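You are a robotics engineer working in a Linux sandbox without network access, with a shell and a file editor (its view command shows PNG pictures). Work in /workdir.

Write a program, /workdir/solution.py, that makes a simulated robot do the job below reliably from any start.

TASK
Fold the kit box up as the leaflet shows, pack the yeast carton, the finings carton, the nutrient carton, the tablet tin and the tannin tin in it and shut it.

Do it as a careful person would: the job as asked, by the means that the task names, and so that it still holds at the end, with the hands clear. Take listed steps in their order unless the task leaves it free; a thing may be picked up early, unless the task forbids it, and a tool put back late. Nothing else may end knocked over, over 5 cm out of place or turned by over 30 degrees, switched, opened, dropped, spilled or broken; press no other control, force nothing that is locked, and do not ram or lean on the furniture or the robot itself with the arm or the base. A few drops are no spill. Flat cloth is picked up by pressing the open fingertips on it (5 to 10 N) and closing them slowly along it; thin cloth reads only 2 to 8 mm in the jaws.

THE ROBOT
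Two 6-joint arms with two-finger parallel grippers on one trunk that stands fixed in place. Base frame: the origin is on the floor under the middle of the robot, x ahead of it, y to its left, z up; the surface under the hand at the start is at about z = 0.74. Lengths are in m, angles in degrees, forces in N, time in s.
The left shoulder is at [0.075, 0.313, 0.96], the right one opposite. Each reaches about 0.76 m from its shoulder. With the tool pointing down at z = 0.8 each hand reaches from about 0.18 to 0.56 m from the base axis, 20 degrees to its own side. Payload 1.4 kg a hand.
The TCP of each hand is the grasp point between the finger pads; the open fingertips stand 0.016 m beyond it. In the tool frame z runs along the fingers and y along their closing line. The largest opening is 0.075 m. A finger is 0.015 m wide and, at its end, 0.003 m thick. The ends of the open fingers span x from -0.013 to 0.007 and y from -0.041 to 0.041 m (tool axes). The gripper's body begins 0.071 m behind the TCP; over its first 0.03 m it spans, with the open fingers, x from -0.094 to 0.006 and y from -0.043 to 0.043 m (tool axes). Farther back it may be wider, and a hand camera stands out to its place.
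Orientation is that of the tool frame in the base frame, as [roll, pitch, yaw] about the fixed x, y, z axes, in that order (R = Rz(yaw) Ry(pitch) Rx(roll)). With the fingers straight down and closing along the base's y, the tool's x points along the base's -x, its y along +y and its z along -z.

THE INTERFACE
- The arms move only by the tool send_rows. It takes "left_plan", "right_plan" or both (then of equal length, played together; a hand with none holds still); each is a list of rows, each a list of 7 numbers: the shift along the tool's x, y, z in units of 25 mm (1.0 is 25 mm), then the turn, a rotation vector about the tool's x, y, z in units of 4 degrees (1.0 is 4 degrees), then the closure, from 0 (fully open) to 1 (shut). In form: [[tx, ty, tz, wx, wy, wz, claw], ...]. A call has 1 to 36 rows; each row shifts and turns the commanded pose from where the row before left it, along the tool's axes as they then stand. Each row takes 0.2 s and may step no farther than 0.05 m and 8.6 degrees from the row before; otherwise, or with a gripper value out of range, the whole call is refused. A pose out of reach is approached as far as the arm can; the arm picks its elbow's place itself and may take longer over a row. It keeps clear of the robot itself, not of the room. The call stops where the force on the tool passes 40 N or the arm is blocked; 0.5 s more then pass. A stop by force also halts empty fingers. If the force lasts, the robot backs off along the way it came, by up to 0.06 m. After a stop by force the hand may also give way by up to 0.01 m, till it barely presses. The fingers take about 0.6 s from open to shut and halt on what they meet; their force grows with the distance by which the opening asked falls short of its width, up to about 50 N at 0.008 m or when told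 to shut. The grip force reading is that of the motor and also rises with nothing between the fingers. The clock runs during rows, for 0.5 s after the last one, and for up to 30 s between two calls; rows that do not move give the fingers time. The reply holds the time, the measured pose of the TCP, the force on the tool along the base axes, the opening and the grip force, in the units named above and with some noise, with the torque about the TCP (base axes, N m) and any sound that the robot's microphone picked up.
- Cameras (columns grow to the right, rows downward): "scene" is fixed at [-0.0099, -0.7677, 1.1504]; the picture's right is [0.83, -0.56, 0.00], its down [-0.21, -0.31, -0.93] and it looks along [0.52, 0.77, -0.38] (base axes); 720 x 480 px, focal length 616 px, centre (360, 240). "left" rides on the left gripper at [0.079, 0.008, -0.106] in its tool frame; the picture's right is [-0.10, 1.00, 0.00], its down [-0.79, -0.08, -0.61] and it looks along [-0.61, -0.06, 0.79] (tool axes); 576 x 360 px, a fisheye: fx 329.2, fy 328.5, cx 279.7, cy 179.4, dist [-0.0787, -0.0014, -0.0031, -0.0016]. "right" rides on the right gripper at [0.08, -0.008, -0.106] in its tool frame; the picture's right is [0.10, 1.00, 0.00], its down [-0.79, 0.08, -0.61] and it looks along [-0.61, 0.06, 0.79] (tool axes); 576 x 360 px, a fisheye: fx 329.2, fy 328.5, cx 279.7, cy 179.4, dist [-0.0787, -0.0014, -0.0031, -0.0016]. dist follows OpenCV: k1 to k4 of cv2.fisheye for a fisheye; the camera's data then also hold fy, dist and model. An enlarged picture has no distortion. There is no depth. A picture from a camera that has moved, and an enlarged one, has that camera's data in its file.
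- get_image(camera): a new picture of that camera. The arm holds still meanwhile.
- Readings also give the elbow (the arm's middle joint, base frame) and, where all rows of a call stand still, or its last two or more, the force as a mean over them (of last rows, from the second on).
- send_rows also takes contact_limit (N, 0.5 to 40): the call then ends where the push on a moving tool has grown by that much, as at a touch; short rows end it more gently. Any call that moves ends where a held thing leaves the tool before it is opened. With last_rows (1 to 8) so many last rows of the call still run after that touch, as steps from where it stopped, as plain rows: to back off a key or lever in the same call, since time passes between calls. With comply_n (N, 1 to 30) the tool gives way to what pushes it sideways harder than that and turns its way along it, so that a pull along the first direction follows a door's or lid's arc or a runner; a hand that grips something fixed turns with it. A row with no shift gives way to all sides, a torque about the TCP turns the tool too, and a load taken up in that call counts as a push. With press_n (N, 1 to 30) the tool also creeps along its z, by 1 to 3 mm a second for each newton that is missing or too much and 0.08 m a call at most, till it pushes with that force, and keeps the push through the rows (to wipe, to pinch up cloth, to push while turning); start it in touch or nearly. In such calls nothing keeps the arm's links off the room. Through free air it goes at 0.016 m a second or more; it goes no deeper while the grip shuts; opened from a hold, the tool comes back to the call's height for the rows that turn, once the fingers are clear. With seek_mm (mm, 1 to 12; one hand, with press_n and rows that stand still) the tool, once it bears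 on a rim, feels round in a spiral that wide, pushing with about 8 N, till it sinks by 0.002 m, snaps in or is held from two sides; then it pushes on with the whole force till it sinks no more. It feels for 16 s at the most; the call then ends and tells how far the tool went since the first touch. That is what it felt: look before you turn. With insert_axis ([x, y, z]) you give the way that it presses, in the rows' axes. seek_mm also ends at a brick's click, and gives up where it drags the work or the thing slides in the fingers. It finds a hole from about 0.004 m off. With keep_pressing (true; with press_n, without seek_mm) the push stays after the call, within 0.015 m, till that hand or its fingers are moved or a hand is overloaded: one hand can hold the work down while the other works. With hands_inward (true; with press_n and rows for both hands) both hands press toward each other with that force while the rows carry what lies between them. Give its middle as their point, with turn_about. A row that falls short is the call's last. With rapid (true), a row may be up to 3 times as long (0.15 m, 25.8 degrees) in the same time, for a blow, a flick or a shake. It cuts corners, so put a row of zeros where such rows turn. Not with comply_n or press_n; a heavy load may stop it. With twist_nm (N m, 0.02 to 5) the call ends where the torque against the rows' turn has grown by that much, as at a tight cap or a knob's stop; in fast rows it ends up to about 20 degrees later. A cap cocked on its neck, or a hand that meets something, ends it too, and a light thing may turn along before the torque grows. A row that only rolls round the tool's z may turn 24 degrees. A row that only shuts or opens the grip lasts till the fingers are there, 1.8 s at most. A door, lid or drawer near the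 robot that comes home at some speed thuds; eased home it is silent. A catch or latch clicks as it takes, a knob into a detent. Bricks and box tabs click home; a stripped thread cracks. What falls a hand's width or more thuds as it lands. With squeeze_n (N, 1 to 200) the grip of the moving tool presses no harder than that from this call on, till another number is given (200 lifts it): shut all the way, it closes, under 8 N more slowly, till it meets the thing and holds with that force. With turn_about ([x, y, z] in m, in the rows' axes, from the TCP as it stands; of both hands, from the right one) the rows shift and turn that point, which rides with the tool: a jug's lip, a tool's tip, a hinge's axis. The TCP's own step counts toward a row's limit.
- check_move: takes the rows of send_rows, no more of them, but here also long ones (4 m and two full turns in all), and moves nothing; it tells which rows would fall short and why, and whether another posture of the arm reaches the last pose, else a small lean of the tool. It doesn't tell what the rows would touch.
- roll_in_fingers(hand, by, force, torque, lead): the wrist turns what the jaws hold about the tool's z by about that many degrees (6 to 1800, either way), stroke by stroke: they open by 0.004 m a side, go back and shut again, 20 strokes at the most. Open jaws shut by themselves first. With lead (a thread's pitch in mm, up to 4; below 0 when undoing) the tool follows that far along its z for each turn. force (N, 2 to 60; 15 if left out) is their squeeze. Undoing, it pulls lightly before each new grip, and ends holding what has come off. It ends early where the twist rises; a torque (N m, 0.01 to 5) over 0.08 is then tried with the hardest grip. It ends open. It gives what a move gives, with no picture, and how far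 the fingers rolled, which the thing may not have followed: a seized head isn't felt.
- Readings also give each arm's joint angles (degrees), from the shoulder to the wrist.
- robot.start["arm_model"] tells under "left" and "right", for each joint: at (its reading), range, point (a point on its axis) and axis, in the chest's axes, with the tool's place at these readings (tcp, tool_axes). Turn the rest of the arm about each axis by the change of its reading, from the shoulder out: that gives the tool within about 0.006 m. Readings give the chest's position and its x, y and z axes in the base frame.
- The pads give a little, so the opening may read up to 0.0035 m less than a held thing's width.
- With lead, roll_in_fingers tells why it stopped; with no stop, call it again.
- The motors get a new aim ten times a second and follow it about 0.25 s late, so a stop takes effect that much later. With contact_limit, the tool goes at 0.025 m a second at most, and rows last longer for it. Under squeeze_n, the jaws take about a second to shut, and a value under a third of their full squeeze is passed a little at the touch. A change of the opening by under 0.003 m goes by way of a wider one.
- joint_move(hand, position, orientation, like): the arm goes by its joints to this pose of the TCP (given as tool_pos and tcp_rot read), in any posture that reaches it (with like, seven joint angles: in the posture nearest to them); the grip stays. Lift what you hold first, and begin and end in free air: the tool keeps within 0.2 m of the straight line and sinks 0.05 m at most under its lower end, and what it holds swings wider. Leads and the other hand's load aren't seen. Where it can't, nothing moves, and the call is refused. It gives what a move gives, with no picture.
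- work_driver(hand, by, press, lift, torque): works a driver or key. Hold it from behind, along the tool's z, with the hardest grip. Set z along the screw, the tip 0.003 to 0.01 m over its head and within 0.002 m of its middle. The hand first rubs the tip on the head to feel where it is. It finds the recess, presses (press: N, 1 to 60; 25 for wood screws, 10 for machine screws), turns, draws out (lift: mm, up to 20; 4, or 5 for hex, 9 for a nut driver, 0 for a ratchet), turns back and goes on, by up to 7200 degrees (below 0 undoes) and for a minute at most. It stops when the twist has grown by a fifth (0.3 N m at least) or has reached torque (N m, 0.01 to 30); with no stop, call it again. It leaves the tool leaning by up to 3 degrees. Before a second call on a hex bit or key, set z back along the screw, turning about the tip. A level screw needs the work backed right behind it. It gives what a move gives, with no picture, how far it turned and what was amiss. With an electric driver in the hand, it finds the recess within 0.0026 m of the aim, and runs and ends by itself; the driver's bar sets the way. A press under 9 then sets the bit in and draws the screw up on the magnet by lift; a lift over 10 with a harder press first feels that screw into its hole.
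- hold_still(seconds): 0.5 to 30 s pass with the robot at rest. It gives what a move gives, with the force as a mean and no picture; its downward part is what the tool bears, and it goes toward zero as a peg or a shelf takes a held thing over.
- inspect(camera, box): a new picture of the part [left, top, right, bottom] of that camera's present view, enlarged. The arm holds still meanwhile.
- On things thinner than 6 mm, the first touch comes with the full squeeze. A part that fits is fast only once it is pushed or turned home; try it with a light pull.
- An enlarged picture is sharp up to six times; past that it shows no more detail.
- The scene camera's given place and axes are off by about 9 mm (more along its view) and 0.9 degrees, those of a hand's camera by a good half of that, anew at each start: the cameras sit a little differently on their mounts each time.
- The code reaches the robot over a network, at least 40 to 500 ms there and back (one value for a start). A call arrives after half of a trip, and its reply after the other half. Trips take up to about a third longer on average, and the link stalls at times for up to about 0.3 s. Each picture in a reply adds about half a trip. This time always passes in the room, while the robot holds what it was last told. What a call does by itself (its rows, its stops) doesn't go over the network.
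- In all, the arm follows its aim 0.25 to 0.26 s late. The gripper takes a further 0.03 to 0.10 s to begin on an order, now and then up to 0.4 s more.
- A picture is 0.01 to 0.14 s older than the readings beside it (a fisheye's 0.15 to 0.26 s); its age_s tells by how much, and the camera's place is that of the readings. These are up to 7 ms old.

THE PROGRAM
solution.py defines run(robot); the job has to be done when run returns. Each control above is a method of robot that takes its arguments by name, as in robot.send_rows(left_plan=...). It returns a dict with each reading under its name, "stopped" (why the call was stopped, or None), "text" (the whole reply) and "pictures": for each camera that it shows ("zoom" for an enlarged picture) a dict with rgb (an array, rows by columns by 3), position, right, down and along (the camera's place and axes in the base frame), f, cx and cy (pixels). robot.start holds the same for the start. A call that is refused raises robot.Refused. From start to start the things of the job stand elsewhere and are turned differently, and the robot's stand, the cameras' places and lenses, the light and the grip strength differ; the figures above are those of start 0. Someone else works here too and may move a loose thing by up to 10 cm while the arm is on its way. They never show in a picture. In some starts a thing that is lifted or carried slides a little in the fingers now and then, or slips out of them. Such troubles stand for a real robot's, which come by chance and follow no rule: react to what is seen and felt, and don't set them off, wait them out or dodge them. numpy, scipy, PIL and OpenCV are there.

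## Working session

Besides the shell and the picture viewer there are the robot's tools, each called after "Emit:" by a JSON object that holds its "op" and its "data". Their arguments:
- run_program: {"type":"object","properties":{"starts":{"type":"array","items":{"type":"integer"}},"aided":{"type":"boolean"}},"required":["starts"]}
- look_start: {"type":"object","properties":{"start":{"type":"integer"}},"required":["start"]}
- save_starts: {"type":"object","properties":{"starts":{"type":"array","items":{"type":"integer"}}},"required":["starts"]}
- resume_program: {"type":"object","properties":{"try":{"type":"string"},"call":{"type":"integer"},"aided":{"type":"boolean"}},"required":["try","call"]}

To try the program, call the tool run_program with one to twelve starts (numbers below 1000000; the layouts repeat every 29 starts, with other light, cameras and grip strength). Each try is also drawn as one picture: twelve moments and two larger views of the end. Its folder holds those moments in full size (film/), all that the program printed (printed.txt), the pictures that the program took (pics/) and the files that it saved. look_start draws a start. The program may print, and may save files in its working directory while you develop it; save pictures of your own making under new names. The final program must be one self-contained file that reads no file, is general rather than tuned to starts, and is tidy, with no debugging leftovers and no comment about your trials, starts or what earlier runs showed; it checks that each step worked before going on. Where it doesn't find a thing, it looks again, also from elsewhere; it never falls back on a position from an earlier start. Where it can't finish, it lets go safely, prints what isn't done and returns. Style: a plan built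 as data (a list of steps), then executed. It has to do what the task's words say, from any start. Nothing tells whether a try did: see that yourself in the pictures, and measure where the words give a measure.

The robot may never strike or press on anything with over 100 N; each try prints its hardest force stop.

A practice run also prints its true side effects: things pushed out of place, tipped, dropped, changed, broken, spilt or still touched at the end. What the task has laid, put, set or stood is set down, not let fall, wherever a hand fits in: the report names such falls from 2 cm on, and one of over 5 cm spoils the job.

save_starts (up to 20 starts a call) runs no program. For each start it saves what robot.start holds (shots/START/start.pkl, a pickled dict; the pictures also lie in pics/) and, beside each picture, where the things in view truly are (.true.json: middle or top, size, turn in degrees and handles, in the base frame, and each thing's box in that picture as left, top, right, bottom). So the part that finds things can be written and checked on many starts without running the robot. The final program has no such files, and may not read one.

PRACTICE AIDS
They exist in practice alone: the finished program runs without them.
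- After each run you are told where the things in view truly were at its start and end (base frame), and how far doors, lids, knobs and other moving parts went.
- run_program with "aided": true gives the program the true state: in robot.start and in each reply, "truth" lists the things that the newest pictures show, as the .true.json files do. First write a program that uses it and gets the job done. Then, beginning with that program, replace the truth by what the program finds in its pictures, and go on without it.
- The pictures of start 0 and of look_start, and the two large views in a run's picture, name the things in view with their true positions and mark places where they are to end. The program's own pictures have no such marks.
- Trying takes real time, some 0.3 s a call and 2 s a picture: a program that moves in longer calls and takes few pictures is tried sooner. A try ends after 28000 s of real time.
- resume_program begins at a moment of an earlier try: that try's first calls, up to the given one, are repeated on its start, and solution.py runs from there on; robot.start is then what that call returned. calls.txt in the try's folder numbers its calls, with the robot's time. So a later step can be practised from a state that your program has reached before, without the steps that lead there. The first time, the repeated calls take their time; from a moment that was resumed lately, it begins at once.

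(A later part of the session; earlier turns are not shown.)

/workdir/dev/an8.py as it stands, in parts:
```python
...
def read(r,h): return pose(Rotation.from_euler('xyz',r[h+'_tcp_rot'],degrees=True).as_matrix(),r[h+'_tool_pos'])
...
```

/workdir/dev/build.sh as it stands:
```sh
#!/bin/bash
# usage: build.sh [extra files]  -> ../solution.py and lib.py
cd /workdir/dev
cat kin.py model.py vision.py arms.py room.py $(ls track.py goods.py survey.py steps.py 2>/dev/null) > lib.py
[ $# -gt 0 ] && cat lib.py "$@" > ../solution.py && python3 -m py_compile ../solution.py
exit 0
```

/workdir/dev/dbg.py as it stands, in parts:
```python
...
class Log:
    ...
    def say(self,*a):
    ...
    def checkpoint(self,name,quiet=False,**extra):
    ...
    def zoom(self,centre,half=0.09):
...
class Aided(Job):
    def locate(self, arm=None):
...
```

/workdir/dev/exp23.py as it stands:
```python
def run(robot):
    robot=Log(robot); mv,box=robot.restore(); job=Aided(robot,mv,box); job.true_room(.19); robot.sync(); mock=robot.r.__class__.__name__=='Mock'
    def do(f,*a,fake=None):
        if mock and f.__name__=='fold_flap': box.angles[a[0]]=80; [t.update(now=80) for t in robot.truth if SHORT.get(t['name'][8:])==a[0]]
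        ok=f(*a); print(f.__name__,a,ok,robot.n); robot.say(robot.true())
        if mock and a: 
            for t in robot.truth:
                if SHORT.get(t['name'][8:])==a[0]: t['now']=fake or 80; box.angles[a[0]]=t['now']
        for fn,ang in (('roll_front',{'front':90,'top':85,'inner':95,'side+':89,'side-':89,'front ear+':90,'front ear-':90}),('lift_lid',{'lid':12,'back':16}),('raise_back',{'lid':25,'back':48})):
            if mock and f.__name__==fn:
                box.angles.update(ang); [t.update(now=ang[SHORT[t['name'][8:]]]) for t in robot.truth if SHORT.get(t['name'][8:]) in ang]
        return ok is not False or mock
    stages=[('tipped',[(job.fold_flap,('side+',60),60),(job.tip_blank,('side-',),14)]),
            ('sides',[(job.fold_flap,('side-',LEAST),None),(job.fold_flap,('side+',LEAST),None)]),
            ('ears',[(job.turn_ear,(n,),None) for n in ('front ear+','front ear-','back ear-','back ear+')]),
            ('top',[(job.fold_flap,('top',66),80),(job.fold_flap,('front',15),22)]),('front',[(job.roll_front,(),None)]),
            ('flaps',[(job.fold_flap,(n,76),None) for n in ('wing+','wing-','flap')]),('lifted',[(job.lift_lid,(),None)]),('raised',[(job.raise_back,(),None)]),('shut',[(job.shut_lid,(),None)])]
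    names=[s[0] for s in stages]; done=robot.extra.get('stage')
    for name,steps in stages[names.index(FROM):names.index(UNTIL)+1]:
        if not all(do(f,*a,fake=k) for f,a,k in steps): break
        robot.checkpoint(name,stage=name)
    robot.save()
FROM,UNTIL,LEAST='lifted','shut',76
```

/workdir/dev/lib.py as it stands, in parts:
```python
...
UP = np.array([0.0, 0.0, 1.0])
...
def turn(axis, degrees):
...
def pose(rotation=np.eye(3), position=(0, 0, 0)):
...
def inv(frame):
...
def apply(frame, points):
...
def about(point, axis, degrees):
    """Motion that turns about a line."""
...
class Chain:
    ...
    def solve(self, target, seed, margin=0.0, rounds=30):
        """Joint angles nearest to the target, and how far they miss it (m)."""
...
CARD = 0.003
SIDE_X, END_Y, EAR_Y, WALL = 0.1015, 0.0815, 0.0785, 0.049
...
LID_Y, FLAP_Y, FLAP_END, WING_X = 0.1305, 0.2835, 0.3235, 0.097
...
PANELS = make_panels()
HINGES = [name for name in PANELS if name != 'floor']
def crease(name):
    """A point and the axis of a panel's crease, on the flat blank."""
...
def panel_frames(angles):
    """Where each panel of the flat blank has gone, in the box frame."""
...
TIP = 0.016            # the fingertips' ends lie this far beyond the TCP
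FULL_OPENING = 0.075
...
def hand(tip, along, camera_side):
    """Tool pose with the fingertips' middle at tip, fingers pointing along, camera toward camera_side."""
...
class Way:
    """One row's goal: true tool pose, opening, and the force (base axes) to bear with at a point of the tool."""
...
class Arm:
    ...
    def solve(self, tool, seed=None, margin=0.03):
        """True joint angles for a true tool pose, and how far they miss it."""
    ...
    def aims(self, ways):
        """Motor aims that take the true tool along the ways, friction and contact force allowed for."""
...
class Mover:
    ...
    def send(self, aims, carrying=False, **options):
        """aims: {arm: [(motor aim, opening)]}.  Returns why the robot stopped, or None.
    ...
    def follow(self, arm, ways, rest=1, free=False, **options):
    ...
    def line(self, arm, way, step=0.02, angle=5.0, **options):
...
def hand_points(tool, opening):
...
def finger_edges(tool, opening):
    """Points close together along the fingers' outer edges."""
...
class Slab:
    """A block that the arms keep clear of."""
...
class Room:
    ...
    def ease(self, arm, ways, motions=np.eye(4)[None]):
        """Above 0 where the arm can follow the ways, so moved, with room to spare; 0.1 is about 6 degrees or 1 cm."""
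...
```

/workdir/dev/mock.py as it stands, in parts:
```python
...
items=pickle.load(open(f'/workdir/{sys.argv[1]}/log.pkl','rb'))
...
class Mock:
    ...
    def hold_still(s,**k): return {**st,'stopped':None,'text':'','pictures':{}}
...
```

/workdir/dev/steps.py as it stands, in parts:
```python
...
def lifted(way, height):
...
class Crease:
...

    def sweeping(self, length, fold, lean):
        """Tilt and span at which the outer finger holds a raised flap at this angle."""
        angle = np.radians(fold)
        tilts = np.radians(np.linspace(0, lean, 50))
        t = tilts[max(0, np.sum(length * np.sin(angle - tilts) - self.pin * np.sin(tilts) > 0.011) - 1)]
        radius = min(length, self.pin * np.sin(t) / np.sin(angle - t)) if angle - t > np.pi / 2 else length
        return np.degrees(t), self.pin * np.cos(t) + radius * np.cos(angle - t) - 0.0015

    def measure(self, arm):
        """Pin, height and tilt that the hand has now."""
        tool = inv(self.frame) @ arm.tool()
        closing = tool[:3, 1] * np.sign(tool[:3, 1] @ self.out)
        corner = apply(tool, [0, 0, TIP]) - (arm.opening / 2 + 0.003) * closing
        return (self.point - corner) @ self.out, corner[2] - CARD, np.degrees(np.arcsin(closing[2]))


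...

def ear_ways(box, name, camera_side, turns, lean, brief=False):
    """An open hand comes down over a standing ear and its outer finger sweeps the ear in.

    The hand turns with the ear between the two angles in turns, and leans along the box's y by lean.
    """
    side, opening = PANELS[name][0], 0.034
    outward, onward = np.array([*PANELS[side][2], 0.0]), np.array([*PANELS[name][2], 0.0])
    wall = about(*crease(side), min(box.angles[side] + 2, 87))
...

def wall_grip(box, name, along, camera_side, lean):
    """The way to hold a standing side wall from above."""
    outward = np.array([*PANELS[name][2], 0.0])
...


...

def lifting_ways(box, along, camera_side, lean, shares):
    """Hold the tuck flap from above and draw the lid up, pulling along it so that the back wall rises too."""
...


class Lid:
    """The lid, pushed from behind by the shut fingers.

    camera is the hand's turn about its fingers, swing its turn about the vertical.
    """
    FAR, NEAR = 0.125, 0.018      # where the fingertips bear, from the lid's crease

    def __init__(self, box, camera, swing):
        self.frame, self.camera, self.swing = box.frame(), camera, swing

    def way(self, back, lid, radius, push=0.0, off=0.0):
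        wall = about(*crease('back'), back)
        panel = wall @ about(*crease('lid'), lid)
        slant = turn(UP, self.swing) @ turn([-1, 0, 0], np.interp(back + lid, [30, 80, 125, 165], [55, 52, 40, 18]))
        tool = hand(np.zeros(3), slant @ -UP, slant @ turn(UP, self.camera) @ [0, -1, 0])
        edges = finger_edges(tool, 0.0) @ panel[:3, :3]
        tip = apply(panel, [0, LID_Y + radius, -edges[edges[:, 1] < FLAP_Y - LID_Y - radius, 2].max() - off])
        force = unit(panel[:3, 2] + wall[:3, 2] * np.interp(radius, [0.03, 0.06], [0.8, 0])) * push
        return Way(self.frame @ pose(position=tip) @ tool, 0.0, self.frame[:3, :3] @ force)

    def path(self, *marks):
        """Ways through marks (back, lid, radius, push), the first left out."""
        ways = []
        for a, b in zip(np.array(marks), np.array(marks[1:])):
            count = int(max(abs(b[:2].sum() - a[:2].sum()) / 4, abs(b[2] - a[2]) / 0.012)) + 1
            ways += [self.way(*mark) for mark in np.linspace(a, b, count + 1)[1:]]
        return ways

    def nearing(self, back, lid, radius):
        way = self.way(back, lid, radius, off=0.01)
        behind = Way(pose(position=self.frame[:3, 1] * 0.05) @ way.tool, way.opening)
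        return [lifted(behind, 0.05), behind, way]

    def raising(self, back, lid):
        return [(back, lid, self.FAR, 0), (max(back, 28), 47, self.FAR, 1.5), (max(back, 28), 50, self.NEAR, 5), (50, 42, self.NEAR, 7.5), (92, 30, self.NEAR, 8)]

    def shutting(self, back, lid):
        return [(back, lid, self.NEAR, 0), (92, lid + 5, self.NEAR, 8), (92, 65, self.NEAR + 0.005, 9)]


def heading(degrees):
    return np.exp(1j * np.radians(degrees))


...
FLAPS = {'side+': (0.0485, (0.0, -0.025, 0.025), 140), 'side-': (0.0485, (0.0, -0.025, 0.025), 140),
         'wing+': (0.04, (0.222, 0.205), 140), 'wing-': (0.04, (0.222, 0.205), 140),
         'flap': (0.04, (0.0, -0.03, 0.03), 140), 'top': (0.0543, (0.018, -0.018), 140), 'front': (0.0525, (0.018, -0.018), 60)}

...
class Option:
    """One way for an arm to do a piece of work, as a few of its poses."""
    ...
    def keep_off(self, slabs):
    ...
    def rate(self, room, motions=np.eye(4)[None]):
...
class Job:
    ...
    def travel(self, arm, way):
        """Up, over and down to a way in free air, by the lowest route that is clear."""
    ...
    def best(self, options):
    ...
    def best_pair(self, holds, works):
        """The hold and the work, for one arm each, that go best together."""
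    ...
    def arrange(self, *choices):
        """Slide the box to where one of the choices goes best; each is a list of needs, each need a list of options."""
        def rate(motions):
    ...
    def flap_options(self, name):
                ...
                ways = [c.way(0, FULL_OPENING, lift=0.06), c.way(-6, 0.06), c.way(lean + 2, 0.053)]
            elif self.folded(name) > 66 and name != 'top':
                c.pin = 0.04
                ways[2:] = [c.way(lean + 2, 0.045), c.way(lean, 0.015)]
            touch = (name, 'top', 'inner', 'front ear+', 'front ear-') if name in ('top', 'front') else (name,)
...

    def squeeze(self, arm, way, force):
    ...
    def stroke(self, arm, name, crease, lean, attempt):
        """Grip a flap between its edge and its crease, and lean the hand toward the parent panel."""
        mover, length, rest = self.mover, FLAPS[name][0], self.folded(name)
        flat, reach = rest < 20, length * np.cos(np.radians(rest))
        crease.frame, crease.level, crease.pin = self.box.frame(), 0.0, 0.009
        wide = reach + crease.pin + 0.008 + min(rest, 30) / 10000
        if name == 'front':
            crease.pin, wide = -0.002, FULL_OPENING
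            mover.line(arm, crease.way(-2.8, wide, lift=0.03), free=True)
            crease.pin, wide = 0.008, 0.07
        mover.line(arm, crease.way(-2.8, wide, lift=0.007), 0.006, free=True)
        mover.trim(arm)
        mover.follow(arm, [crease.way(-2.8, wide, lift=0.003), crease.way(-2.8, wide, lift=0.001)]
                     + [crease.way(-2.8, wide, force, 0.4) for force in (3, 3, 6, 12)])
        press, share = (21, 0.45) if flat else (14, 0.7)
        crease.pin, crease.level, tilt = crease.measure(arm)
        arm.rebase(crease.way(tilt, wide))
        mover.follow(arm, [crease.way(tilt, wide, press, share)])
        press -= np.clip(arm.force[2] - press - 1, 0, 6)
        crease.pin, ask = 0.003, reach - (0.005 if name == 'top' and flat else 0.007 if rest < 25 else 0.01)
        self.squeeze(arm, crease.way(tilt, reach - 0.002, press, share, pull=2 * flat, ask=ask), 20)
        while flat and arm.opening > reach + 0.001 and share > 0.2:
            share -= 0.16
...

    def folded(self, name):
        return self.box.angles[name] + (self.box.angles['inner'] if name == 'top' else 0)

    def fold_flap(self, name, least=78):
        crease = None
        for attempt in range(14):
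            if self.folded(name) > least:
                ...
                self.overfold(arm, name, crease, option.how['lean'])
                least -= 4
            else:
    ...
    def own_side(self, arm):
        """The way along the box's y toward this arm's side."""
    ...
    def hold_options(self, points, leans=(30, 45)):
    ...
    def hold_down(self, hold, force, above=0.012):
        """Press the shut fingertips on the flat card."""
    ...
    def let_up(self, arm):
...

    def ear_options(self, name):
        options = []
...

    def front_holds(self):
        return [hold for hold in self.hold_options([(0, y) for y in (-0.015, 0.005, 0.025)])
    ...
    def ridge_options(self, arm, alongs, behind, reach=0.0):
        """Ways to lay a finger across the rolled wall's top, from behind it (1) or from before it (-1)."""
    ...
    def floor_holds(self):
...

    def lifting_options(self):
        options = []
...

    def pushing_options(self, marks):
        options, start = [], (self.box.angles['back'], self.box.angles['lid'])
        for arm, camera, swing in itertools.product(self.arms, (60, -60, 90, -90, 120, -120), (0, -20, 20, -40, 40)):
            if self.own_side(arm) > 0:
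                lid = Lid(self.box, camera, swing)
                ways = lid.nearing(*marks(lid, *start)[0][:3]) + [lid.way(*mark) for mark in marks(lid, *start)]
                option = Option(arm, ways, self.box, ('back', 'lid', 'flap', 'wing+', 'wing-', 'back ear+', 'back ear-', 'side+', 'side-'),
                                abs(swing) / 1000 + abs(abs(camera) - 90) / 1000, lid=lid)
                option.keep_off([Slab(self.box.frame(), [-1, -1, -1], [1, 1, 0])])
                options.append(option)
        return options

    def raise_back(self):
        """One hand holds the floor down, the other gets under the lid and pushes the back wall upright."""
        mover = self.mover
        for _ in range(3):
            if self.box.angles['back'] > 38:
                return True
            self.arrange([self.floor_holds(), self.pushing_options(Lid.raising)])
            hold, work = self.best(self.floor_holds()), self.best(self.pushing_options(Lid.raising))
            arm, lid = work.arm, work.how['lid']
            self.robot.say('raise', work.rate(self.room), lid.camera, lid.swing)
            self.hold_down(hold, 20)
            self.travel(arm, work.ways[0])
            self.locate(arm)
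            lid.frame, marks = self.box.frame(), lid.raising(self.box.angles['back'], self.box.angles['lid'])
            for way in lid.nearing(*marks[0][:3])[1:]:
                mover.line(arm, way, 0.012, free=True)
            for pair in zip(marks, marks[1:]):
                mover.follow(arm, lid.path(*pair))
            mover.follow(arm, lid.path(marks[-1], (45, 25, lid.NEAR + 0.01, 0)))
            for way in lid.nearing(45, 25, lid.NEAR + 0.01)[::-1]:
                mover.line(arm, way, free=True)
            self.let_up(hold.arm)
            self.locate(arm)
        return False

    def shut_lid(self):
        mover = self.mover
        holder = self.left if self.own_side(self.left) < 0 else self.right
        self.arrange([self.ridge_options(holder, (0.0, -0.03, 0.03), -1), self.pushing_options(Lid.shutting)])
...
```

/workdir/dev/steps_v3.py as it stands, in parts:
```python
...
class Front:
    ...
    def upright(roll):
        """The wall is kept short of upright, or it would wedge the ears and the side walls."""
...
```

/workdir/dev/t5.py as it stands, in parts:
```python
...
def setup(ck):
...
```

```bash
cd /workdir/dev; cp steps.py steps_v6.py; python3 - <<'EOF'
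import re
s=open('steps.py').read()
# ---- sweeping
a=s.index('    def sweeping('); b=s.index('    def measure(self, arm):\n        """Pin')
s=s[:a]+'''    def sweeping(self, length, fold, lean):
        """Tilt and span at which the outer finger holds a raised flap at this angle."""
        angle = np.radians(fold)
        tilts = np.radians(np.linspace(0, lean, 50))
        t = tilts[(length - 0.012) * np.sin(angle - tilts) >= self.pin * np.sin(tilts)][-1]
        radius = self.pin * np.sin(t) / np.sin(angle - t) if angle - t > np.pi / 2 else length
        return np.degrees(t), self.pin * np.cos(t) + radius * np.cos(angle - t) - 0.0015

'''+s[b:]
# ---- ears
a=s.index('def ear_ways('); b=s.index('def wall_grip(')
s=s[:a]+'''def ear_ways(box, name, flat, camera_side, turns, lean, brief=False):
    """An open hand comes down over a standing ear and its outer finger sweeps the ear in; with flat, shut fingers press it on to its wall.

    The hand turns with the ear between the two angles in turns, and leans along the box's y by lean.
    """
    side, opening = PANELS[name][0], 0.0 if flat else 0.034
    outward, onward = np.array([*PANELS[side][2], 0.0]), np.array([*PANELS[name][2], 0.0])
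    wall = about(*crease(side), min(box.angles[side] + 2, 88))
    slant = turn([-1, 0, 0], lean) @ turn(np.cross(UP, outward), 3)

    def way(fold, off=0.0, push=0.0, lift=0.0):
        yaw = slant @ turn(np.cross(outward, onward), np.clip(fold, *turns))
        tool = hand(np.zeros(3), yaw @ -UP, camera_side * yaw @ onward)
        finger = hand_points(tool, opening)
        radius = 0.037 if flat else np.interp(fold, [0, 50, 125], [0.043, 0.038, 0.05])
        height = np.interp(fold, [0, 50, 125], [0.016, 0.021, 0.015])
        finger = finger[(finger @ yaw @ UP < 0.033) & (flat | (finger @ yaw @ outward > 0))]
        frame = wall @ about(*crease(name), fold)
        normal, radial = frame[:3, 2], frame[:3, :3] @ onward
        ahead = finger @ normal
        weight = np.exp((ahead - ahead.max()) / 0.004)
        aim = apply(frame, outward * 0.126 + onward * (EAR_Y + radius))
        tip = np.linalg.solve([normal, radial, UP], [aim @ normal - ahead.max() - off,
                                                     (aim - weight @ finger / weight.sum()) @ radial, height + lift])
        return Way(box.frame() @ pose(position=tip) @ tool, opening, box.frame()[:3, :3] @ normal * push)
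    start, (end, rest) = box.angles[name], (177, 72) if flat else (127, 54)
    if brief:
        return [way(start, 0.015, lift=0.05), way(start, 0.015), way(45 + start / 2), way(90), way(end), way(rest, lift=0.05)]
    return ([way(start, 0.015, lift=0.05), way(start, 0.015), way(start, 0.005)]
            + [way(fold, 0.0, np.interp(fold, [start, start + 50, 130, 170], [0.5, 1.5, 1.5, 6])) for fold in np.linspace(start + 3, end, 16)]
            + [way(end, 0.0, 7 if flat else 1.5)] * 2
            + [way(fold) for fold in np.linspace(end, rest + 4, 5)[1:]] + [way(rest, lift=0.025), way(rest, lift=0.055)])


'''+s[b:]
a=s.index('def lifting_ways('); b=s.index('def heading(')
s=s[:a]+'''class Lid:
    """The lid, pushed from behind by the shut fingers.

    camera is the hand's turn about its fingers, swing its turn about the vertical.
    """
    FOOT, FAR, MIDDLE, NEAR = 0.166, 0.125, 0.03, 0.02      # where the fingertips bear, along the card from the lid's crease

    def __init__(self, box, camera, swing):
        self.box, self.camera, self.swing = box, camera, swing

    def way(self, back, lid, radius, push=0.0, off=0.0):
        name, end = ('flap', FLAP_END) if LID_Y + radius > FLAP_Y else ('lid', FLAP_Y)
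        panel = panel_frames({**self.box.angles, 'back': back, 'lid': lid})[name]
        slant = turn(UP, self.swing) @ turn([-1, 0, 0], np.interp(back + lid, [30, 80, 125, 165], [55, 52, 40, 18]))
        tool = hand(np.zeros(3), slant @ -UP, slant @ turn(UP, self.camera) @ [0, -1, 0])
        edges = np.vstack([finger_edges(tool, 0.0), hand_points(tool, 0.0)]) @ panel[:3, :3]
        facing = (edges[:, 1] < end - LID_Y - radius) & (np.abs(edges[:, 0]) < WING_X)
        tip = apply(panel, [0, LID_Y + radius, -edges[facing, 2].max() - off])
        force = panel[:3, 2] if radius > 0.05 else turn([1, 0, 0], 0.6 * (back + lid) - 42) @ [0, -1, 0]
        return Way(self.box.frame() @ pose(position=tip) @ tool, 0.0, self.box.frame()[:3, :3] @ force * push)

    def path(self, *marks):
        """Ways through marks (back, lid, radius, push), the first left out."""
        ways = []
        for a, b in zip(np.array(marks), np.array(marks[1:])):
            count = int(max(abs(b[:2].sum() - a[:2].sum()) / np.interp(a[2], [0.03, 0.12], [4, 2.5]), abs(b[2] - a[2]) / 0.012)) + 2
            ways += [self.way(*mark) for mark in np.linspace(a, b, count + 1)[1:]]
        return ways

    def nearing(self, back, lid, radius):
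        way = self.way(back, lid, radius, off=0.008)
        behind = Way(pose(position=self.box.frame()[:3, 1] * 0.045 + 0.005 * UP) @ way.tool, way.opening)
        return [lifted(behind, 0.05), behind, way]

    def raising(self):
        """From where the lid lies or leans, first by its far end, then near its crease so that only the back wall bends."""
        back, lid = self.box.angles['back'], self.box.angles['lid']
        marks = [(back, lid, self.FAR, 0)]
        if back + lid < 24:
            marks = [(back, lid, self.FOOT, 0), (back, lid, self.FOOT, 4), (15, 13, self.FOOT, 4), (23, 19, self.FAR + 0.008, 1.5)]
        back = max(back, 38)
        lid = max(lid, 68 - back)
        return marks + [(back, lid, self.FAR, 1.5), (back, lid, self.NEAR, 3.5), (93, 20, self.NEAR, 6.5)]

    def shutting(self):
        return self.raising() + [(93, 55, self.MIDDLE, 7)]


class Tuck:
    """An open hand at the lid's front edge: the upper fingertip holds the lid down, the lower one pushes the flap in."""
    OPEN, SLANT, EDGE = 0.05, 57, 0.141

    def __init__(self, box, along, camera_side):
        self.box, self.along, self.camera_side = box, along, camera_side

    def radius(self, flap):
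        """The upper fingertip's distance from the lid's crease when the lower one holds the flap at this angle."""
        across = self.OPEN * heading(self.SLANT)
        return FLAP_Y - LID_Y + CARD / 2 + (across.real - CARD / 2) / np.tan(np.radians(flap)) - across.imag

    def way(self, lid, radius, push=0.0, press=0.0, slant=SLANT, opening=OPEN):
        panel, t = self.box.panel('lid', back=90, lid=lid), np.radians(slant)
        across = np.array([0, np.sin(t), np.cos(t)])
        tool = hand([self.along, LID_Y + radius, 0] + opening / 2 * across, [0, -np.cos(t), np.sin(t)], [self.camera_side, 0, 0])
        bearing = np.sign(tool[:3, 1] @ across) * opening / 2 * (push - press) / (push + press + 1e-9)
        return Way(panel @ tool, opening, panel[:3, :3] @ [0, -push, press], [0, bearing, TIP])

    def measure(self, arm):
        """The lid's angle and the radius that the upper fingertip has."""
        tool = inv(self.box.frame()) @ arm.tool()
        _, y, z = apply(tool, [0, np.sign(tool[1, 1]) * arm.opening / 2, TIP]) - [0, END_Y, WALL + CARD / 2]
        return np.degrees(np.arctan2(-y, z) + CARD / 2 / np.hypot(y, z)), np.hypot(y, z)


'''+s[b:]
s=s.replace("""         'wing+': (0.04, (0.222, 0.205), 140), 'wing-': (0.04, (0.222, 0.205), 140),
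         'flap': (0.04, (0.0, -0.03, 0.03), 140),""","""         'wing+': (0.04, (0.222, 0.205), 140), 'wing-': (0.04, (0.222, 0.205), 140),
         'flap': (0.04, (0.0, -0.03, 0.03), 108),""")
# ---- overfold
a=s.index('        mover, length, rest = self.mover, FLAPS[name][0], self.folded(name)\n        crease.frame, crease.level, crease.pin = self.box.frame(), 0.0, 0.85'); b=s.index('    def folded(')
s=s[:a]+'''        mover, length, rest = self.mover, FLAPS[name][0], self.folded(name)
        crease.frame, crease.level, crease.pin = self.box.frame(), 0.0, 0.047 if 'wing' in name else 0.04
        tilt = crease.sweeping(length, rest, lean)[0] - 6
        crease.pin = min(crease.pin, (0.072 - length * np.cos(np.radians(rest - tilt))) / np.cos(np.radians(tilt)))
        mover.line(arm, crease.way(0, FULL_OPENING, lift=0.06), free=True)
        mover.follow(arm, [crease.way(tilt * s, FULL_OPENING, lift=0.006 + 0.054 * (1 - s)) for s in np.linspace(0.15, 1, 7)], free=True)
        mover.follow(arm, [crease.way(tilt, FULL_OPENING, lift=0.002)] + [crease.way(tilt, FULL_OPENING, force) for force in (3, 8, 14)])
        crease.pin = crease.measure(arm)[0]

        def holding(fold):
            return crease.way(*crease.sweeping(length, fold, lean), np.interp(fold, [110, 150], [14, 22]), np.interp(fold, [120, 165], [1, 0.4]))
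        mover.follow(arm, [holding(fold) for fold in np.linspace(rest + 5, 122, 5)], squeeze_n=25)
        for fold in (145, 160, 170) if 'wing' in name else (145,):
            self.squeeze(arm, holding(fold), 25)
        crease.pin = crease.measure(arm)[0]
        mover.follow(arm, [crease.way(t, min(span, FULL_OPENING), 5) for t, span in
                           [crease.sweeping(length, fold, lean) for fold in (135, 115, 95)] + [(22, FULL_OPENING), (15, FULL_OPENING)]]
                     + [crease.way(15 * (1 - s), FULL_OPENING, lift=0.06 * s) for s in (0.1, 0.25, 0.5, 0.75, 1)])

'''+s[b:]
s=s.replace("for attempt in range(14):","for attempt in range(30):")
s=s.replace("""            elif self.folded(name) > 66 and name != 'top':
                c.pin = 0.04
                ways[2:] = [c.way(lean + 2, 0.045), c.way(lean, 0.015)]""","""            elif self.folded(name) > 66 and name != 'top':
                c.pin, lean = 0.045, min(lean, 42)
                ways[2:] = [c.way(lean - 4, 0.05), c.way(lean - 4, 0.02)]""")
s=s.replace("least -= 4","least -= 2")
# ---- ear options
a=s.index('    def ear_options('); b=s.index('    def front_holds(')
s=s[:a]+'''    def ear_options(self, name, flat):
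        options = []
        spans = ((90, 150), (90, 90), (150, 150), (45, 45)) if flat else ((0, 90), (25, 90), (0, 55), (25, 55))
        for arm, side, (rank, turns), lean in itertools.product(self.arms, (1, -1), enumerate(spans), (0, 20)):
            how = (flat, side, turns, lean * self.own_side(arm))
            options.append(Option(arm, ear_ways(self.box, name, *how, True), self.box, (name, PANELS[name][0]),
                                  rank / 80 + lean / 1500, how=how))
        return options

    def turn_ear(self, name, least=62):
        """One hand holds the floor down, the other sweeps the ear in."""
        points, flat = [(0, y) for y in (-0.055, -0.025, 0.0, 0.025, 0.055)], least > 70
        if not flat:
            points += [(0, y) for y in (-0.165, -0.11, 0.11, 0.17)]
        for _ in range(3):
            if self.box.angles[name] > least:
                return True
            self.arrange([self.ear_options(name, flat)])
            score, hold, work = self.best_pair(self.hold_options(points), self.ear_options(name, flat))
            arm = work.arm
            self.robot.say(name, arm.side, score, work.how['how'], apply(inv(self.box.frame()) @ hold.ways[-1].tool, [0, 0, TIP]) * 1000)
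            self.hold_down(hold, 18)
            self.travel(arm, work.ways[0])
            self.locate(arm)
            ways = ear_ways(self.box, name, *work.how['how'])
            self.mover.line(arm, ways[1], 0.012, free=True)
            self.mover.follow(arm, ways[2:8])
            self.mover.follow(arm, ways[8:-6])
            self.mover.follow(arm, ways[-6:])
            self.let_up(hold.arm)
            self.locate(arm)
        return self.box.angles[name] > least - 4

'''+s[b:]
a=s.index('    def lifting_options(')
s=s[:a]+'''    def pushing_options(self, marks):
        options = []
        for arm, camera, swing in itertools.product(self.arms, (60, -60, 90, -90, 120, -120), (0, -20, 20, -40, 40)):
            if self.own_side(arm) > 0:
                lid = Lid(self.box, camera, swing)
                ways = lid.nearing(*marks(lid)[0][:3]) + [lid.way(*mark) for mark in marks(lid)]
                short = -apply(inv(self.box.panel('lid', back=38, lid=30)) @ lid.way(38, 30, lid.NEAR).tool, [0, 0, TIP])[2]
                option = Option(arm, ways, self.box, ('back', 'lid', 'flap', 'wing+', 'wing-', 'back ear+', 'back ear-', 'side+', 'side-'),
                                abs(swing) / 1000 + abs(abs(camera) - 90) / 1000 + 3 * max(0, short - 0.008), lid=lid, marks=marks)
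                option.keep_off([Slab(self.box.frame(), [-1, -1, -1], [1, 1, 0])])
                options.append(option)
        return options

    def push_lid(self, option):
        arm, lid = option.arm, option.how['lid']
        self.robot.say('push', option.rate(self.room), option.cost, lid.camera, lid.swing)
        self.travel(arm, option.ways[0])
        self.locate(arm)
        marks = option.how['marks'](lid)
        for way in lid.nearing(*marks[0][:3])[1:]:
            self.mover.line(arm, way, 0.012, free=True)
        for pair in zip(marks, marks[1:]):
            self.mover.follow(arm, lid.path(*pair))
        return marks[-1]

    def raise_back(self):
        """One hand holds the floor down, the other gets under the lid and pushes the back wall upright."""
        for _ in range(3):
            if self.box.angles['back'] > 38:
                return True
            self.arrange([self.floor_holds(), self.pushing_options(Lid.raising)])
            hold, work = self.best(self.floor_holds()), self.best(self.pushing_options(Lid.raising))
            arm, lid = work.arm, work.how['lid']
            self.hold_down(hold, 20)
            self.mover.follow(arm, lid.path(self.push_lid(work), (50, 18, lid.NEAR, 0), (44, 2, lid.FAR, 0)))
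            for way in lid.nearing(44, 2, lid.FAR)[::-1]:
                self.mover.line(arm, way, free=True)
            self.let_up(hold.arm)
            self.locate(arm)
        return False

    def ridge_holds(self):
        arm = self.left if self.own_side(self.left) < 0 else self.right
        holds = self.ridge_options(arm, (0.0, -0.03, 0.03), -1)
        for hold in holds:
            hold.keep_off([Slab(self.box.panel('flap', back=90, lid=55), [-WING_X, FLAP_Y, 0], [WING_X, FLAP_END, CARD])])
        return holds

    def tuck_options(self):
        options = []
        for arm, along, side in itertools.product(self.arms, (0.0, -0.025, 0.025), (1, -1)):
            if self.own_side(arm) < 0:
                tuck = Tuck(self.box, along, side)
                options.append(Option(arm, [tuck.way(35, tuck.EDGE), tuck.way(79, 0.105), tuck.way(90, 0.115, slant=85)], self.box,
                                      HINGES, abs(along), tuck=tuck))
        return options

    def lower_lid(self):
        self.arrange([self.ridge_holds(), self.pushing_options(Lid.shutting), self.tuck_options()])
        hold, work = self.best(self.ridge_holds()), self.best(self.pushing_options(Lid.shutting))
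        self.robot.say('shut', hold.rate(self.room), work.rate(self.room))
        self.hold_down(hold, 16)
        self.push_lid(work)
        self.let_up(hold.arm)
        self.box.angles.update(back=90, lid=55)
        self.robot.extra['lid'] = work.how['lid'].camera, work.how['lid'].swing

    def shut_lid(self):
        mover, work = self.mover, self.best(self.tuck_options())
        arm, tuck, other, lid = work.arm, work.how['tuck'], self.other(work.arm), Lid(self.box, *self.robot.extra['lid'])
        self.robot.say('tuck', work.rate(self.room), tuck.along, tuck.camera_side)
        self.travel(arm, work.ways[0])
        self.locate(arm)
        more = 0.0

        def both(stages, rest=1):
            """Each stage: the lid's angle, then the rest of what Tuck.way takes."""
            ways = {arm: [tuck.way(*stage) for stage in stages],
                    other: [lid.way(93, stage[0] - 4, lid.MIDDLE, 5 + 0.85 * stage[2]) for stage in stages]}
            mover.send({hand: hand.aims(rows + rows[-1:] * rest) for hand, rows in ways.items()})

        def pushing(angle, flap):
            return angle, tuck.radius(flap), np.interp(flap, [self.box.angles['flap'], 112], [0, 10.5 + more])
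        mover.follow(arm, [tuck.way(angle, tuck.EDGE) for angle in np.linspace(38, 53, 6)])
        both([(angle, tuck.EDGE, 0, 1.5) for angle in np.linspace(55, 65, 5)])
        both([pushing(65, flap) for flap in np.linspace(50, 112, 9)])
        for _ in range(3):
            short = tuck.measure(arm)[1] - tuck.radius(112)
            self.robot.say('  short', short * 1000, tuck.measure(arm)[0])
            if abs(short) < 0.0025:
                break
            more += np.clip(300 * short, -3, 3)
            both([pushing(65, 112)], 2)
        self.robot.checkpoint('pushed')
        both([pushing(angle, 112) for angle in np.linspace(67, 79, 7)], 2)
        both([(79, tuck.radius(100), 5, 2, 60), (79, tuck.radius(92), 0, 4, 66)], 2)
        both([(80, tuck.radius(92), 0, 4, slant, opening) for slant, opening in ((72, 0.05), (78, 0.06), (84, 0.072))])
        both([(angle, tuck.radius(92), 0, press, 84, 0.072) for angle, press in ((83, 6), (86, 8), (89, 10), (90, 12))], 3)
        self.let_up(other)
        mover.follow(arm, [tuck.way(90, tuck.radius(92), 0, 4, 84, 0.072)])
        self.let_up(arm)
        self.robot.hold_still(seconds=20)
        self.locate(arm)
        self.robot.zoom(self.box.frame()[:3, 3] + 0.03 * UP, 0.11)
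'''
open('steps.py','w').write(s)
e=open('exp23.py').read()
a=e.index("            ('flaps',"); b=e.index("    names=[")
e=e[:a]+"""            ('pressed',[(job.turn_ear,(n,82),88) for n in ('back ear-','back ear+')]),
            ('flaps',[(job.fold_flap,(n,v),k) for n,v,k in (('wing+',84,86),('wing-',84,86),('flap',50,60))]),('raised',[(job.raise_back,(),None)]),('lowered',[(job.lower_lid,(),None)]),('shut',[(job.shut_lid,(),None)])]
"""+e[b:]
e=e.replace("FROM,UNTIL,LEAST='lifted','shut',76","FROM,UNTIL,LEAST='pressed','shut',76")
e=e.replace("box.angles[a[0]]=80; [t.update(now=80)","box.angles[a[0]]=fake or 80; [t.update(now=fake or 80)").replace("{'lid':25,'back':48}","{'lid':8,'back':48}")
open('exp23.py','w').write(e)
EOF
ls ../runs/063_start12/ck_front.pkl; ./ck.sh ../runs/063_start12 front 2>&1 | tail -1; cat ck.sh; cat mock.py
```

```text
../runs/063_start12/ck_front.pkl
FileNotFoundError: [Errno 2] No such file or directory: '/workdir/../runs/063_start12/ck_front.pkl'
#!/bin/bash
# ck.sh runs/xxx name : embed that checkpoint as state.py
python3 -c "
import zlib,base64,pickle
b=open('/workdir/$1/ck_$2.pkl','rb').read(); print('resume at call',pickle.loads(b)['n'])
open('/workdir/dev/state.py','w').write('STATE=%r\n'%base64.b64encode(zlib.compress(b)))"
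"""dry run of ../solution.py against a kinematic mock: mock.py runs/xxx call"""
import sys,pickle,os,runpy,copy,numpy as np
from scipy.spatial.transform import Rotation as R
items=pickle.load(open(f'/workdir/{sys.argv[1]}/log.pkl','rb'))
idx=int(sys.argv[2]) if len(sys.argv)>2 else len(items)-1
st={}
first=int(open(f'/workdir/{sys.argv[1]}/trace.txt').read().replace('#','\n#').split('\n')[0].split()[0] if 0 else [l for l in open(f'/workdir/{sys.argv[1]}/trace.txt') if l[0]!='#'][0].split()[0]) if os.path.exists(f'/workdir/{sys.argv[1]}/trace.txt') else 1
idx-=first-1
for it in items[:idx+1]: st.update({k:v for k,v in it[2].items() if k!='pictures'})
pics=copy.deepcopy(items[0][2]['pictures'])
for c,p in pics.items(): p['rgb']=np.full((480,720,3) if c=='scene' else (360,576,3),100,np.uint8)
class Mock:
    class Refused(Exception): pass
    start={**st,'pictures':pics}; n=0
    def send_rows(s,left_plan=None,right_plan=None,**kw):
        for side,plan in (('left',left_plan),('right',right_plan)):
            if not plan: continue
            assert len(plan)<=36
            p=np.array(st[side+'_tool_pos'],float); r=R.from_euler('xyz',st[side+'_tcp_rot'],degrees=True)
            for row in plan:
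                assert np.linalg.norm(row[:3])<=2 and np.linalg.norm(row[3:6])*4<=8.6,row
                p=p+r.apply(np.array(row[:3])*.025); r=r*R.from_rotvec(np.array(row[3:6])*4,degrees=True)
            st[side+'_tool_pos']=list(p); st[side+'_tcp_rot']=list(r.as_euler('xyz',degrees=True)); st[side+'_opening']=.075*(1-plan[-1][6])
        s.n+=1
        return {**st,'stopped':None,'text':'','pictures':{}}
    def get_image(s,camera): return {**st,'stopped':None,'text':'','pictures':{camera:pics[camera]}}
    def inspect(s,camera,box): return {**st,'stopped':None,'text':'','pictures':{'zoom':pics[camera]}}
    def hold_still(s,**k): return {**st,'stopped':None,'text':'','pictures':{}}
    joint_move=hold_still
os.makedirs('/tmp/mock',exist_ok=True); os.chdir('/tmp/mock'); os.system('rm -f trace.txt')
m=Mock(); runpy.run_path('/workdir/solution.py')['run'](m); print('mock calls',m.n)
```

```bash
cd /workdir/dev; ./ck.sh runs/063_start12 front; ./build.sh dbg.py state.py exp23.py; time python3 mock.py runs/062_start12 450 2>&1 | tail -20; grep "^#" /tmp/mock/trace.txt | grep -v "{box" | cut -c1-150 | head -30
```

```text
resume at call 462
turn_ear ('back ear-', 82) False 502
turn_ear ('back ear+', 82) False 543
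CHECKPOINT pressed call 543
fold_flap ('wing+', 84) True 543
fold_flap ('wing-', 84) True 543
fold_flap ('flap', 50) True 543
CHECKPOINT flaps call 543
raise_back () False 643
CHECKPOINT raised call 643
lower_lid () None 674
CHECKPOINT lowered call 674
CHECKPOINT pushed call 682
shut_lid () None 692
CHECKPOINT shut call 692
mock calls 203
# back ear- right 0.07 (True, 1, (90, 90), np.float64(0.0)) [ 0. 25.  5.]
# back ear- right 0.07 (True, 1, (90, 90), np.float64(0.0)) [ 0. 25.  5.]
# back ear- right 0.07 (True, 1, (90, 90), np.float64(0.0)) [ 0. 25.  5.]
# back ear+ right 0.09 (True, -1, (45, 45), np.float64(20.0)) [-0. 25.  5.]
# back ear+ right 0.09 (True, -1, (45, 45), np.float64(20.0)) [-0. 25.  5.]
# back ear+ right 0.09 (True, -1, (45, 45), np.float64(20.0)) [-0. 25.  5.]
# arrange [0.01] [0.07] [20. 60.  0.] -20.00
# push [0.01] 0.04 90 -40
# arrange [0.01] [0.07] [20. 60.  0.] -20.00
# push [0.01] 0.04 90 -40
# arrange [0.01] [0.07] [20. 60.  0.] -20.00
# push [0.01] 0.04 90 -40
# arrange [-0.81] [-0.02] [  0. 180.   0.] -40.00
# shut [0.15] [0.11]
# push [0.11] 0.04 90 -40
# tuck [-0.81] 0.03 -1
#   short 13.61 125.31
#   short -2.20 124.44
real	0m37.159s
user	0m34.727s
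sys	0m1.895s
```

```bash
cd /workdir/dev; python3 - <<'EOF'
s=open('steps.py').read()
s=s.replace("""    def measure(self, arm):
        \"\"\"The lid's angle""","""    def landing(self, lid):
        \"\"\"The upright hand on its way down to the lid's edge.\"\"\"
        return lid, self.EDGE, 0.0, np.interp(lid, [50, 60], [0, 1.5]), min(lid - 4, self.SLANT), np.interp(lid, [48, 65], [0.068, self.OPEN])

    def measure(self, arm):
        \"\"\"The lid's angle""")
s=s.replace("[tuck.way(35, tuck.EDGE), tuck.way(79, 0.105), tuck.way(90, 0.115, slant=85)]","[tuck.way(*tuck.landing(40)), tuck.way(65, 0.1), tuck.way(79, 0.1), tuck.way(90, 0.112, slant=84)]")
s=s.replace("[tuck.way(angle, tuck.EDGE) for angle in np.linspace(38, 53, 6)]","[tuck.way(*tuck.landing(angle)) for angle in np.linspace(42, 53, 5)]")
s=s.replace("[(angle, tuck.EDGE, 0, 1.5) for angle in np.linspace(55, 65, 5)]","[tuck.landing(angle) for angle in np.linspace(55, 65, 5)]")
open('steps.py','w').write(s)
EOF
./build.sh dbg.py state.py exp23.py; cat t5.py; cat > t7.py <<'EOF'
from t5 import *
EOF
python3 - <<'EOF'
import sys; sys.path.insert(0,'/workdir/dev')
from t5 import *
job=setup('/workdir/runs/065_start12/ck_lifted.pkl')
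job=job[0] if isinstance(job,tuple) else job
print(job.box.place, job.box.angles)
job.box.angles.update(back=48,lid=8,flap=60)
for o in job.tuck_options():
    t=o.how['tuck']; print(o.arm.side,t.along,t.camera_side,o.rate(job.room),[round(float(job.room.ease(o.arm,[w])[0]),2) for w in o.ways])
EOF
```

```text
import pickle,sys
from lib import *
np.set_printoptions(precision=2,suppress=True,linewidth=200)
exec(open('dbg.py').read())
def setup(ck):
    d=pickle.load(open(ck,'rb'))
    class R:
        start=d['start']; Refused=Exception; truth=list({t['name']:t for t in d['start'].get('truth',[])+d['truth']}.values()); extra=d['extra']
        def say(s,*a): print(*a)
    r=R(); mv=Mover(r)
    for s,a in mv.arms.items(): a.__dict__.update(d['arms'][s])
    box=Box(0,0,0,0); box.__dict__.update(d['box']); job=Aided(r,mv,box); job.true_room(.19)
    return job,box
if __name__=='__main__':
    job,box=setup('/workdir/runs/037_start12/ck_sides.pkl')
    box.angles.update({'front ear+':80,'front ear-':80})
    name='back ear-'
    points = [(0, y) for y in (-0.165, -0.11, -0.05, 0.0, 0.05, 0.11, 0.17)]
    near = (PANELS[PANELS[name][0]][1][0], PANELS[name][1][1])
    H=job.hold_options(points,near=near); W=job.ear_options(name)
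    for arm in job.arms:
        for o in sorted([o for o in H if o.arm is arm],key=lambda o:-o.rate(job.room)[0])[:6]: print(arm.side,'hold',o.rate(job.room),round(o.cap,2),round(o.cost,2),apply(inv(box.frame())@o.ways[-1].tool,[0,0,TIP]),o.ways[-1].tool[:3,2])
        for o in sorted([o for o in W if o.arm is arm],key=lambda o:-o.rate(job.room)[0])[:6]: print(arm.side,'work',o.rate(job.room),round(o.cap,2),round(o.cost,2),o.how)
[ 0.4 -0.2 -3. ] {'front': 89.5, 'top': 80.6, 'inner': 98.4, 'back': 0.1, 'lid': 41.0, 'flap': 73.4, 'side+': 88.6, 'front ear+': 89.9, 'back ear+': 70.3, 'wing+': 78.3, 'side-': 88.7, 'front ear-': 89.6, 'back ear-': 73.5, 'wing-': 77.7}
left 0.0 1 [-0.2] [-0.24, -0.02, 0.47, 0.13]
left 0.0 -1 [-0.] [0.01, 0.01, -0.01, -0.01]
left -0.025 1 [-0.4] [-0.35, -0.14, 0.34, 0.01]
left -0.025 -1 [-0.1] [-0.03, -0.03, -0.06, -0.05]
left 0.025 1 [-0.2] [-0.19, 0.09, 0.59, 0.25]
left 0.025 -1 [0.] [0.06, 0.06, 0.04, 0.04]
```

Emit:
{"op": "resume_program", "data": {"try": "063_start12", "call": 462, "aided": true}}

```text
start 12: the program ran to its end; ended at 1542 s after 232 calls; force stops 1, the hardest at 40 N; side effects: none; picture: runs/066_start12/film.png
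truly, at the start (base frame, m): kit box middle [0.392, -0.08, 0.741], turned 173.0 degrees; yeast carton middle [0.502, 0.306, 0.754], turned -12.0 degrees; kit box inside top [0.392, -0.082, 0.743], turned 173.0 degrees; finings carton middle [0.528, 0.227, 0.755], turned -12.0 degrees; nutrient carton middle [0.472, 0.165, 0.755], turned -12.0 degrees; tablet tin middle [0.594, 0.287, 0.755], turned -12.0 degrees; tannin tin middle [0.564, 0.146, 0.755], turned -12.0 degrees; kit box right side middle [0.267, -0.064, 0.741], turned to 0.0 degrees (shut 90.0, open 0.0); kit box right front ear middle [0.281, 0.042, 0.741], turned to -0.0 degrees (shut 90.0, open 0.0); kit box right back ear middle [0.254, -0.169, 0.741], turned to 0.0 degrees (shut 90.0, open 0.0); kit box front wall middle [0.406, 0.025, 0.741], turned to -0.0 degrees (shut 90.0, open 0.0); kit box wall top middle [0.409, 0.053, 0.741], turned to -0.0 degrees (shut 90.0, open 0.0); kit box inner wall middle [0.413, 0.08, 0.741], turned to -0.0 degrees (shut 90.0, open 0.0); kit box back wall middle [0.379, -0.186, 0.741], turned to -0.0 degrees (shut 90.0, open 0.0); kit box right lid wing middle [0.251, -0.274, 0.741], turned to 0.0 degrees (shut 90.0, open 0.0); kit box left side middle [0.518, -0.096, 0.741], turned to 0.0 degrees (shut 90.0, open 0.0)
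truly, at the end (base frame, m): kit box middle [0.406, -0.095, 0.741], turned 166.0 degrees; yeast carton middle [0.502, 0.306, 0.754], turned -12.0 degrees; kit box inside top [0.405, -0.097, 0.743], turned 166.0 degrees; finings carton middle [0.528, 0.227, 0.755], turned -12.0 degrees; nutrient carton middle [0.472, 0.165, 0.755], turned -12.0 degrees; tablet tin middle [0.594, 0.287, 0.755], turned -12.0 degrees; tannin tin middle [0.564, 0.146, 0.755], turned -12.0 degrees; kit box wall top middle [0.425, -0.019, 0.791], turned to 80.8 degrees (shut 90.0, open 0.0); kit box lid flap middle [0.361, -0.271, 0.902], turned to 54.3 degrees (shut 90.0, open 0.0); kit box inner wall middle [0.424, -0.023, 0.768], turned to 98.2 degrees (shut 90.0, open 0.0); kit box front wall middle [0.426, -0.016, 0.766], turned to 89.5 degrees (shut 90.0, open 0.0); kit box right side middle [0.307, -0.07, 0.766], turned to 88.7 degrees (shut 90.0, open 0.0); kit box right back ear middle [0.315, -0.15, 0.767], turned to 95.4 degrees (shut 90.0, open 0.0); kit box left back ear middle [0.459, -0.187, 0.767], turned to 95.6 degrees (shut 90.0, open 0.0); kit box left side middle [0.505, -0.12, 0.766], turned to 88.7 degrees (shut 90.0, open 0.0); kit box right front ear middle [0.354, -0.002, 0.767], turned to 89.6 degrees (shut 90.0, open 0.0)
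truly, parts that move: kit box right side turns from 90 (shut) to 0 (open) degrees: 0 at the start, 0 to 91.6 on the way, 88.7 at the end; kit box right front ear turns from 90 (shut) to 0 (open) degrees: -0 at the start, -0 to 110.9 on the way, 89.6 at the end; kit box right back ear turns from 90 (shut) to 0 (open) degrees: 0 at the start, 0 to 172 on the way, 95.4 at the end; kit box front wall turns from 90 (shut) to 0 (open) degrees: -0 at the start, -0 to 92.8 on the way, 89.5 at the end; kit box wall top turns from 90 (shut) to 0 (open) degrees: -0 at the start, -0 to 97.7 on the way, 80.8 at the end; kit box inner wall turns from 90 (shut) to 0 (open) degrees: -0 at the start, -0 to 107.7 on the way, 98.2 at the end; kit box back wall turns from 90 (shut) to 0 (open) degrees: -0 at the start, -0.1 to 16.6 on the way, 3 at the end; kit box right lid wing turns from 90 (shut) to 0 (open) degrees: 0 at the start, 0 to 161.9 on the way, 100.3 at the end
turn_ear ('back ear-', 82) True 475
turn_ear ('back ear+', 82) True 487
CHECKPOINT pressed call 487
  STOP 508 row 2 (right hand): the force on the tool passed its limit at 40 N 
fold_flap ('wing+', 84) True 539
  STOP 584 row 6 (right hand): the arm was blocked (hand on something outside)
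fold_flap ('wing-', 84) True 589
fold_flap ('flap', 50) True 631
CHECKPOINT flaps call 631
raise_back () False 694
```

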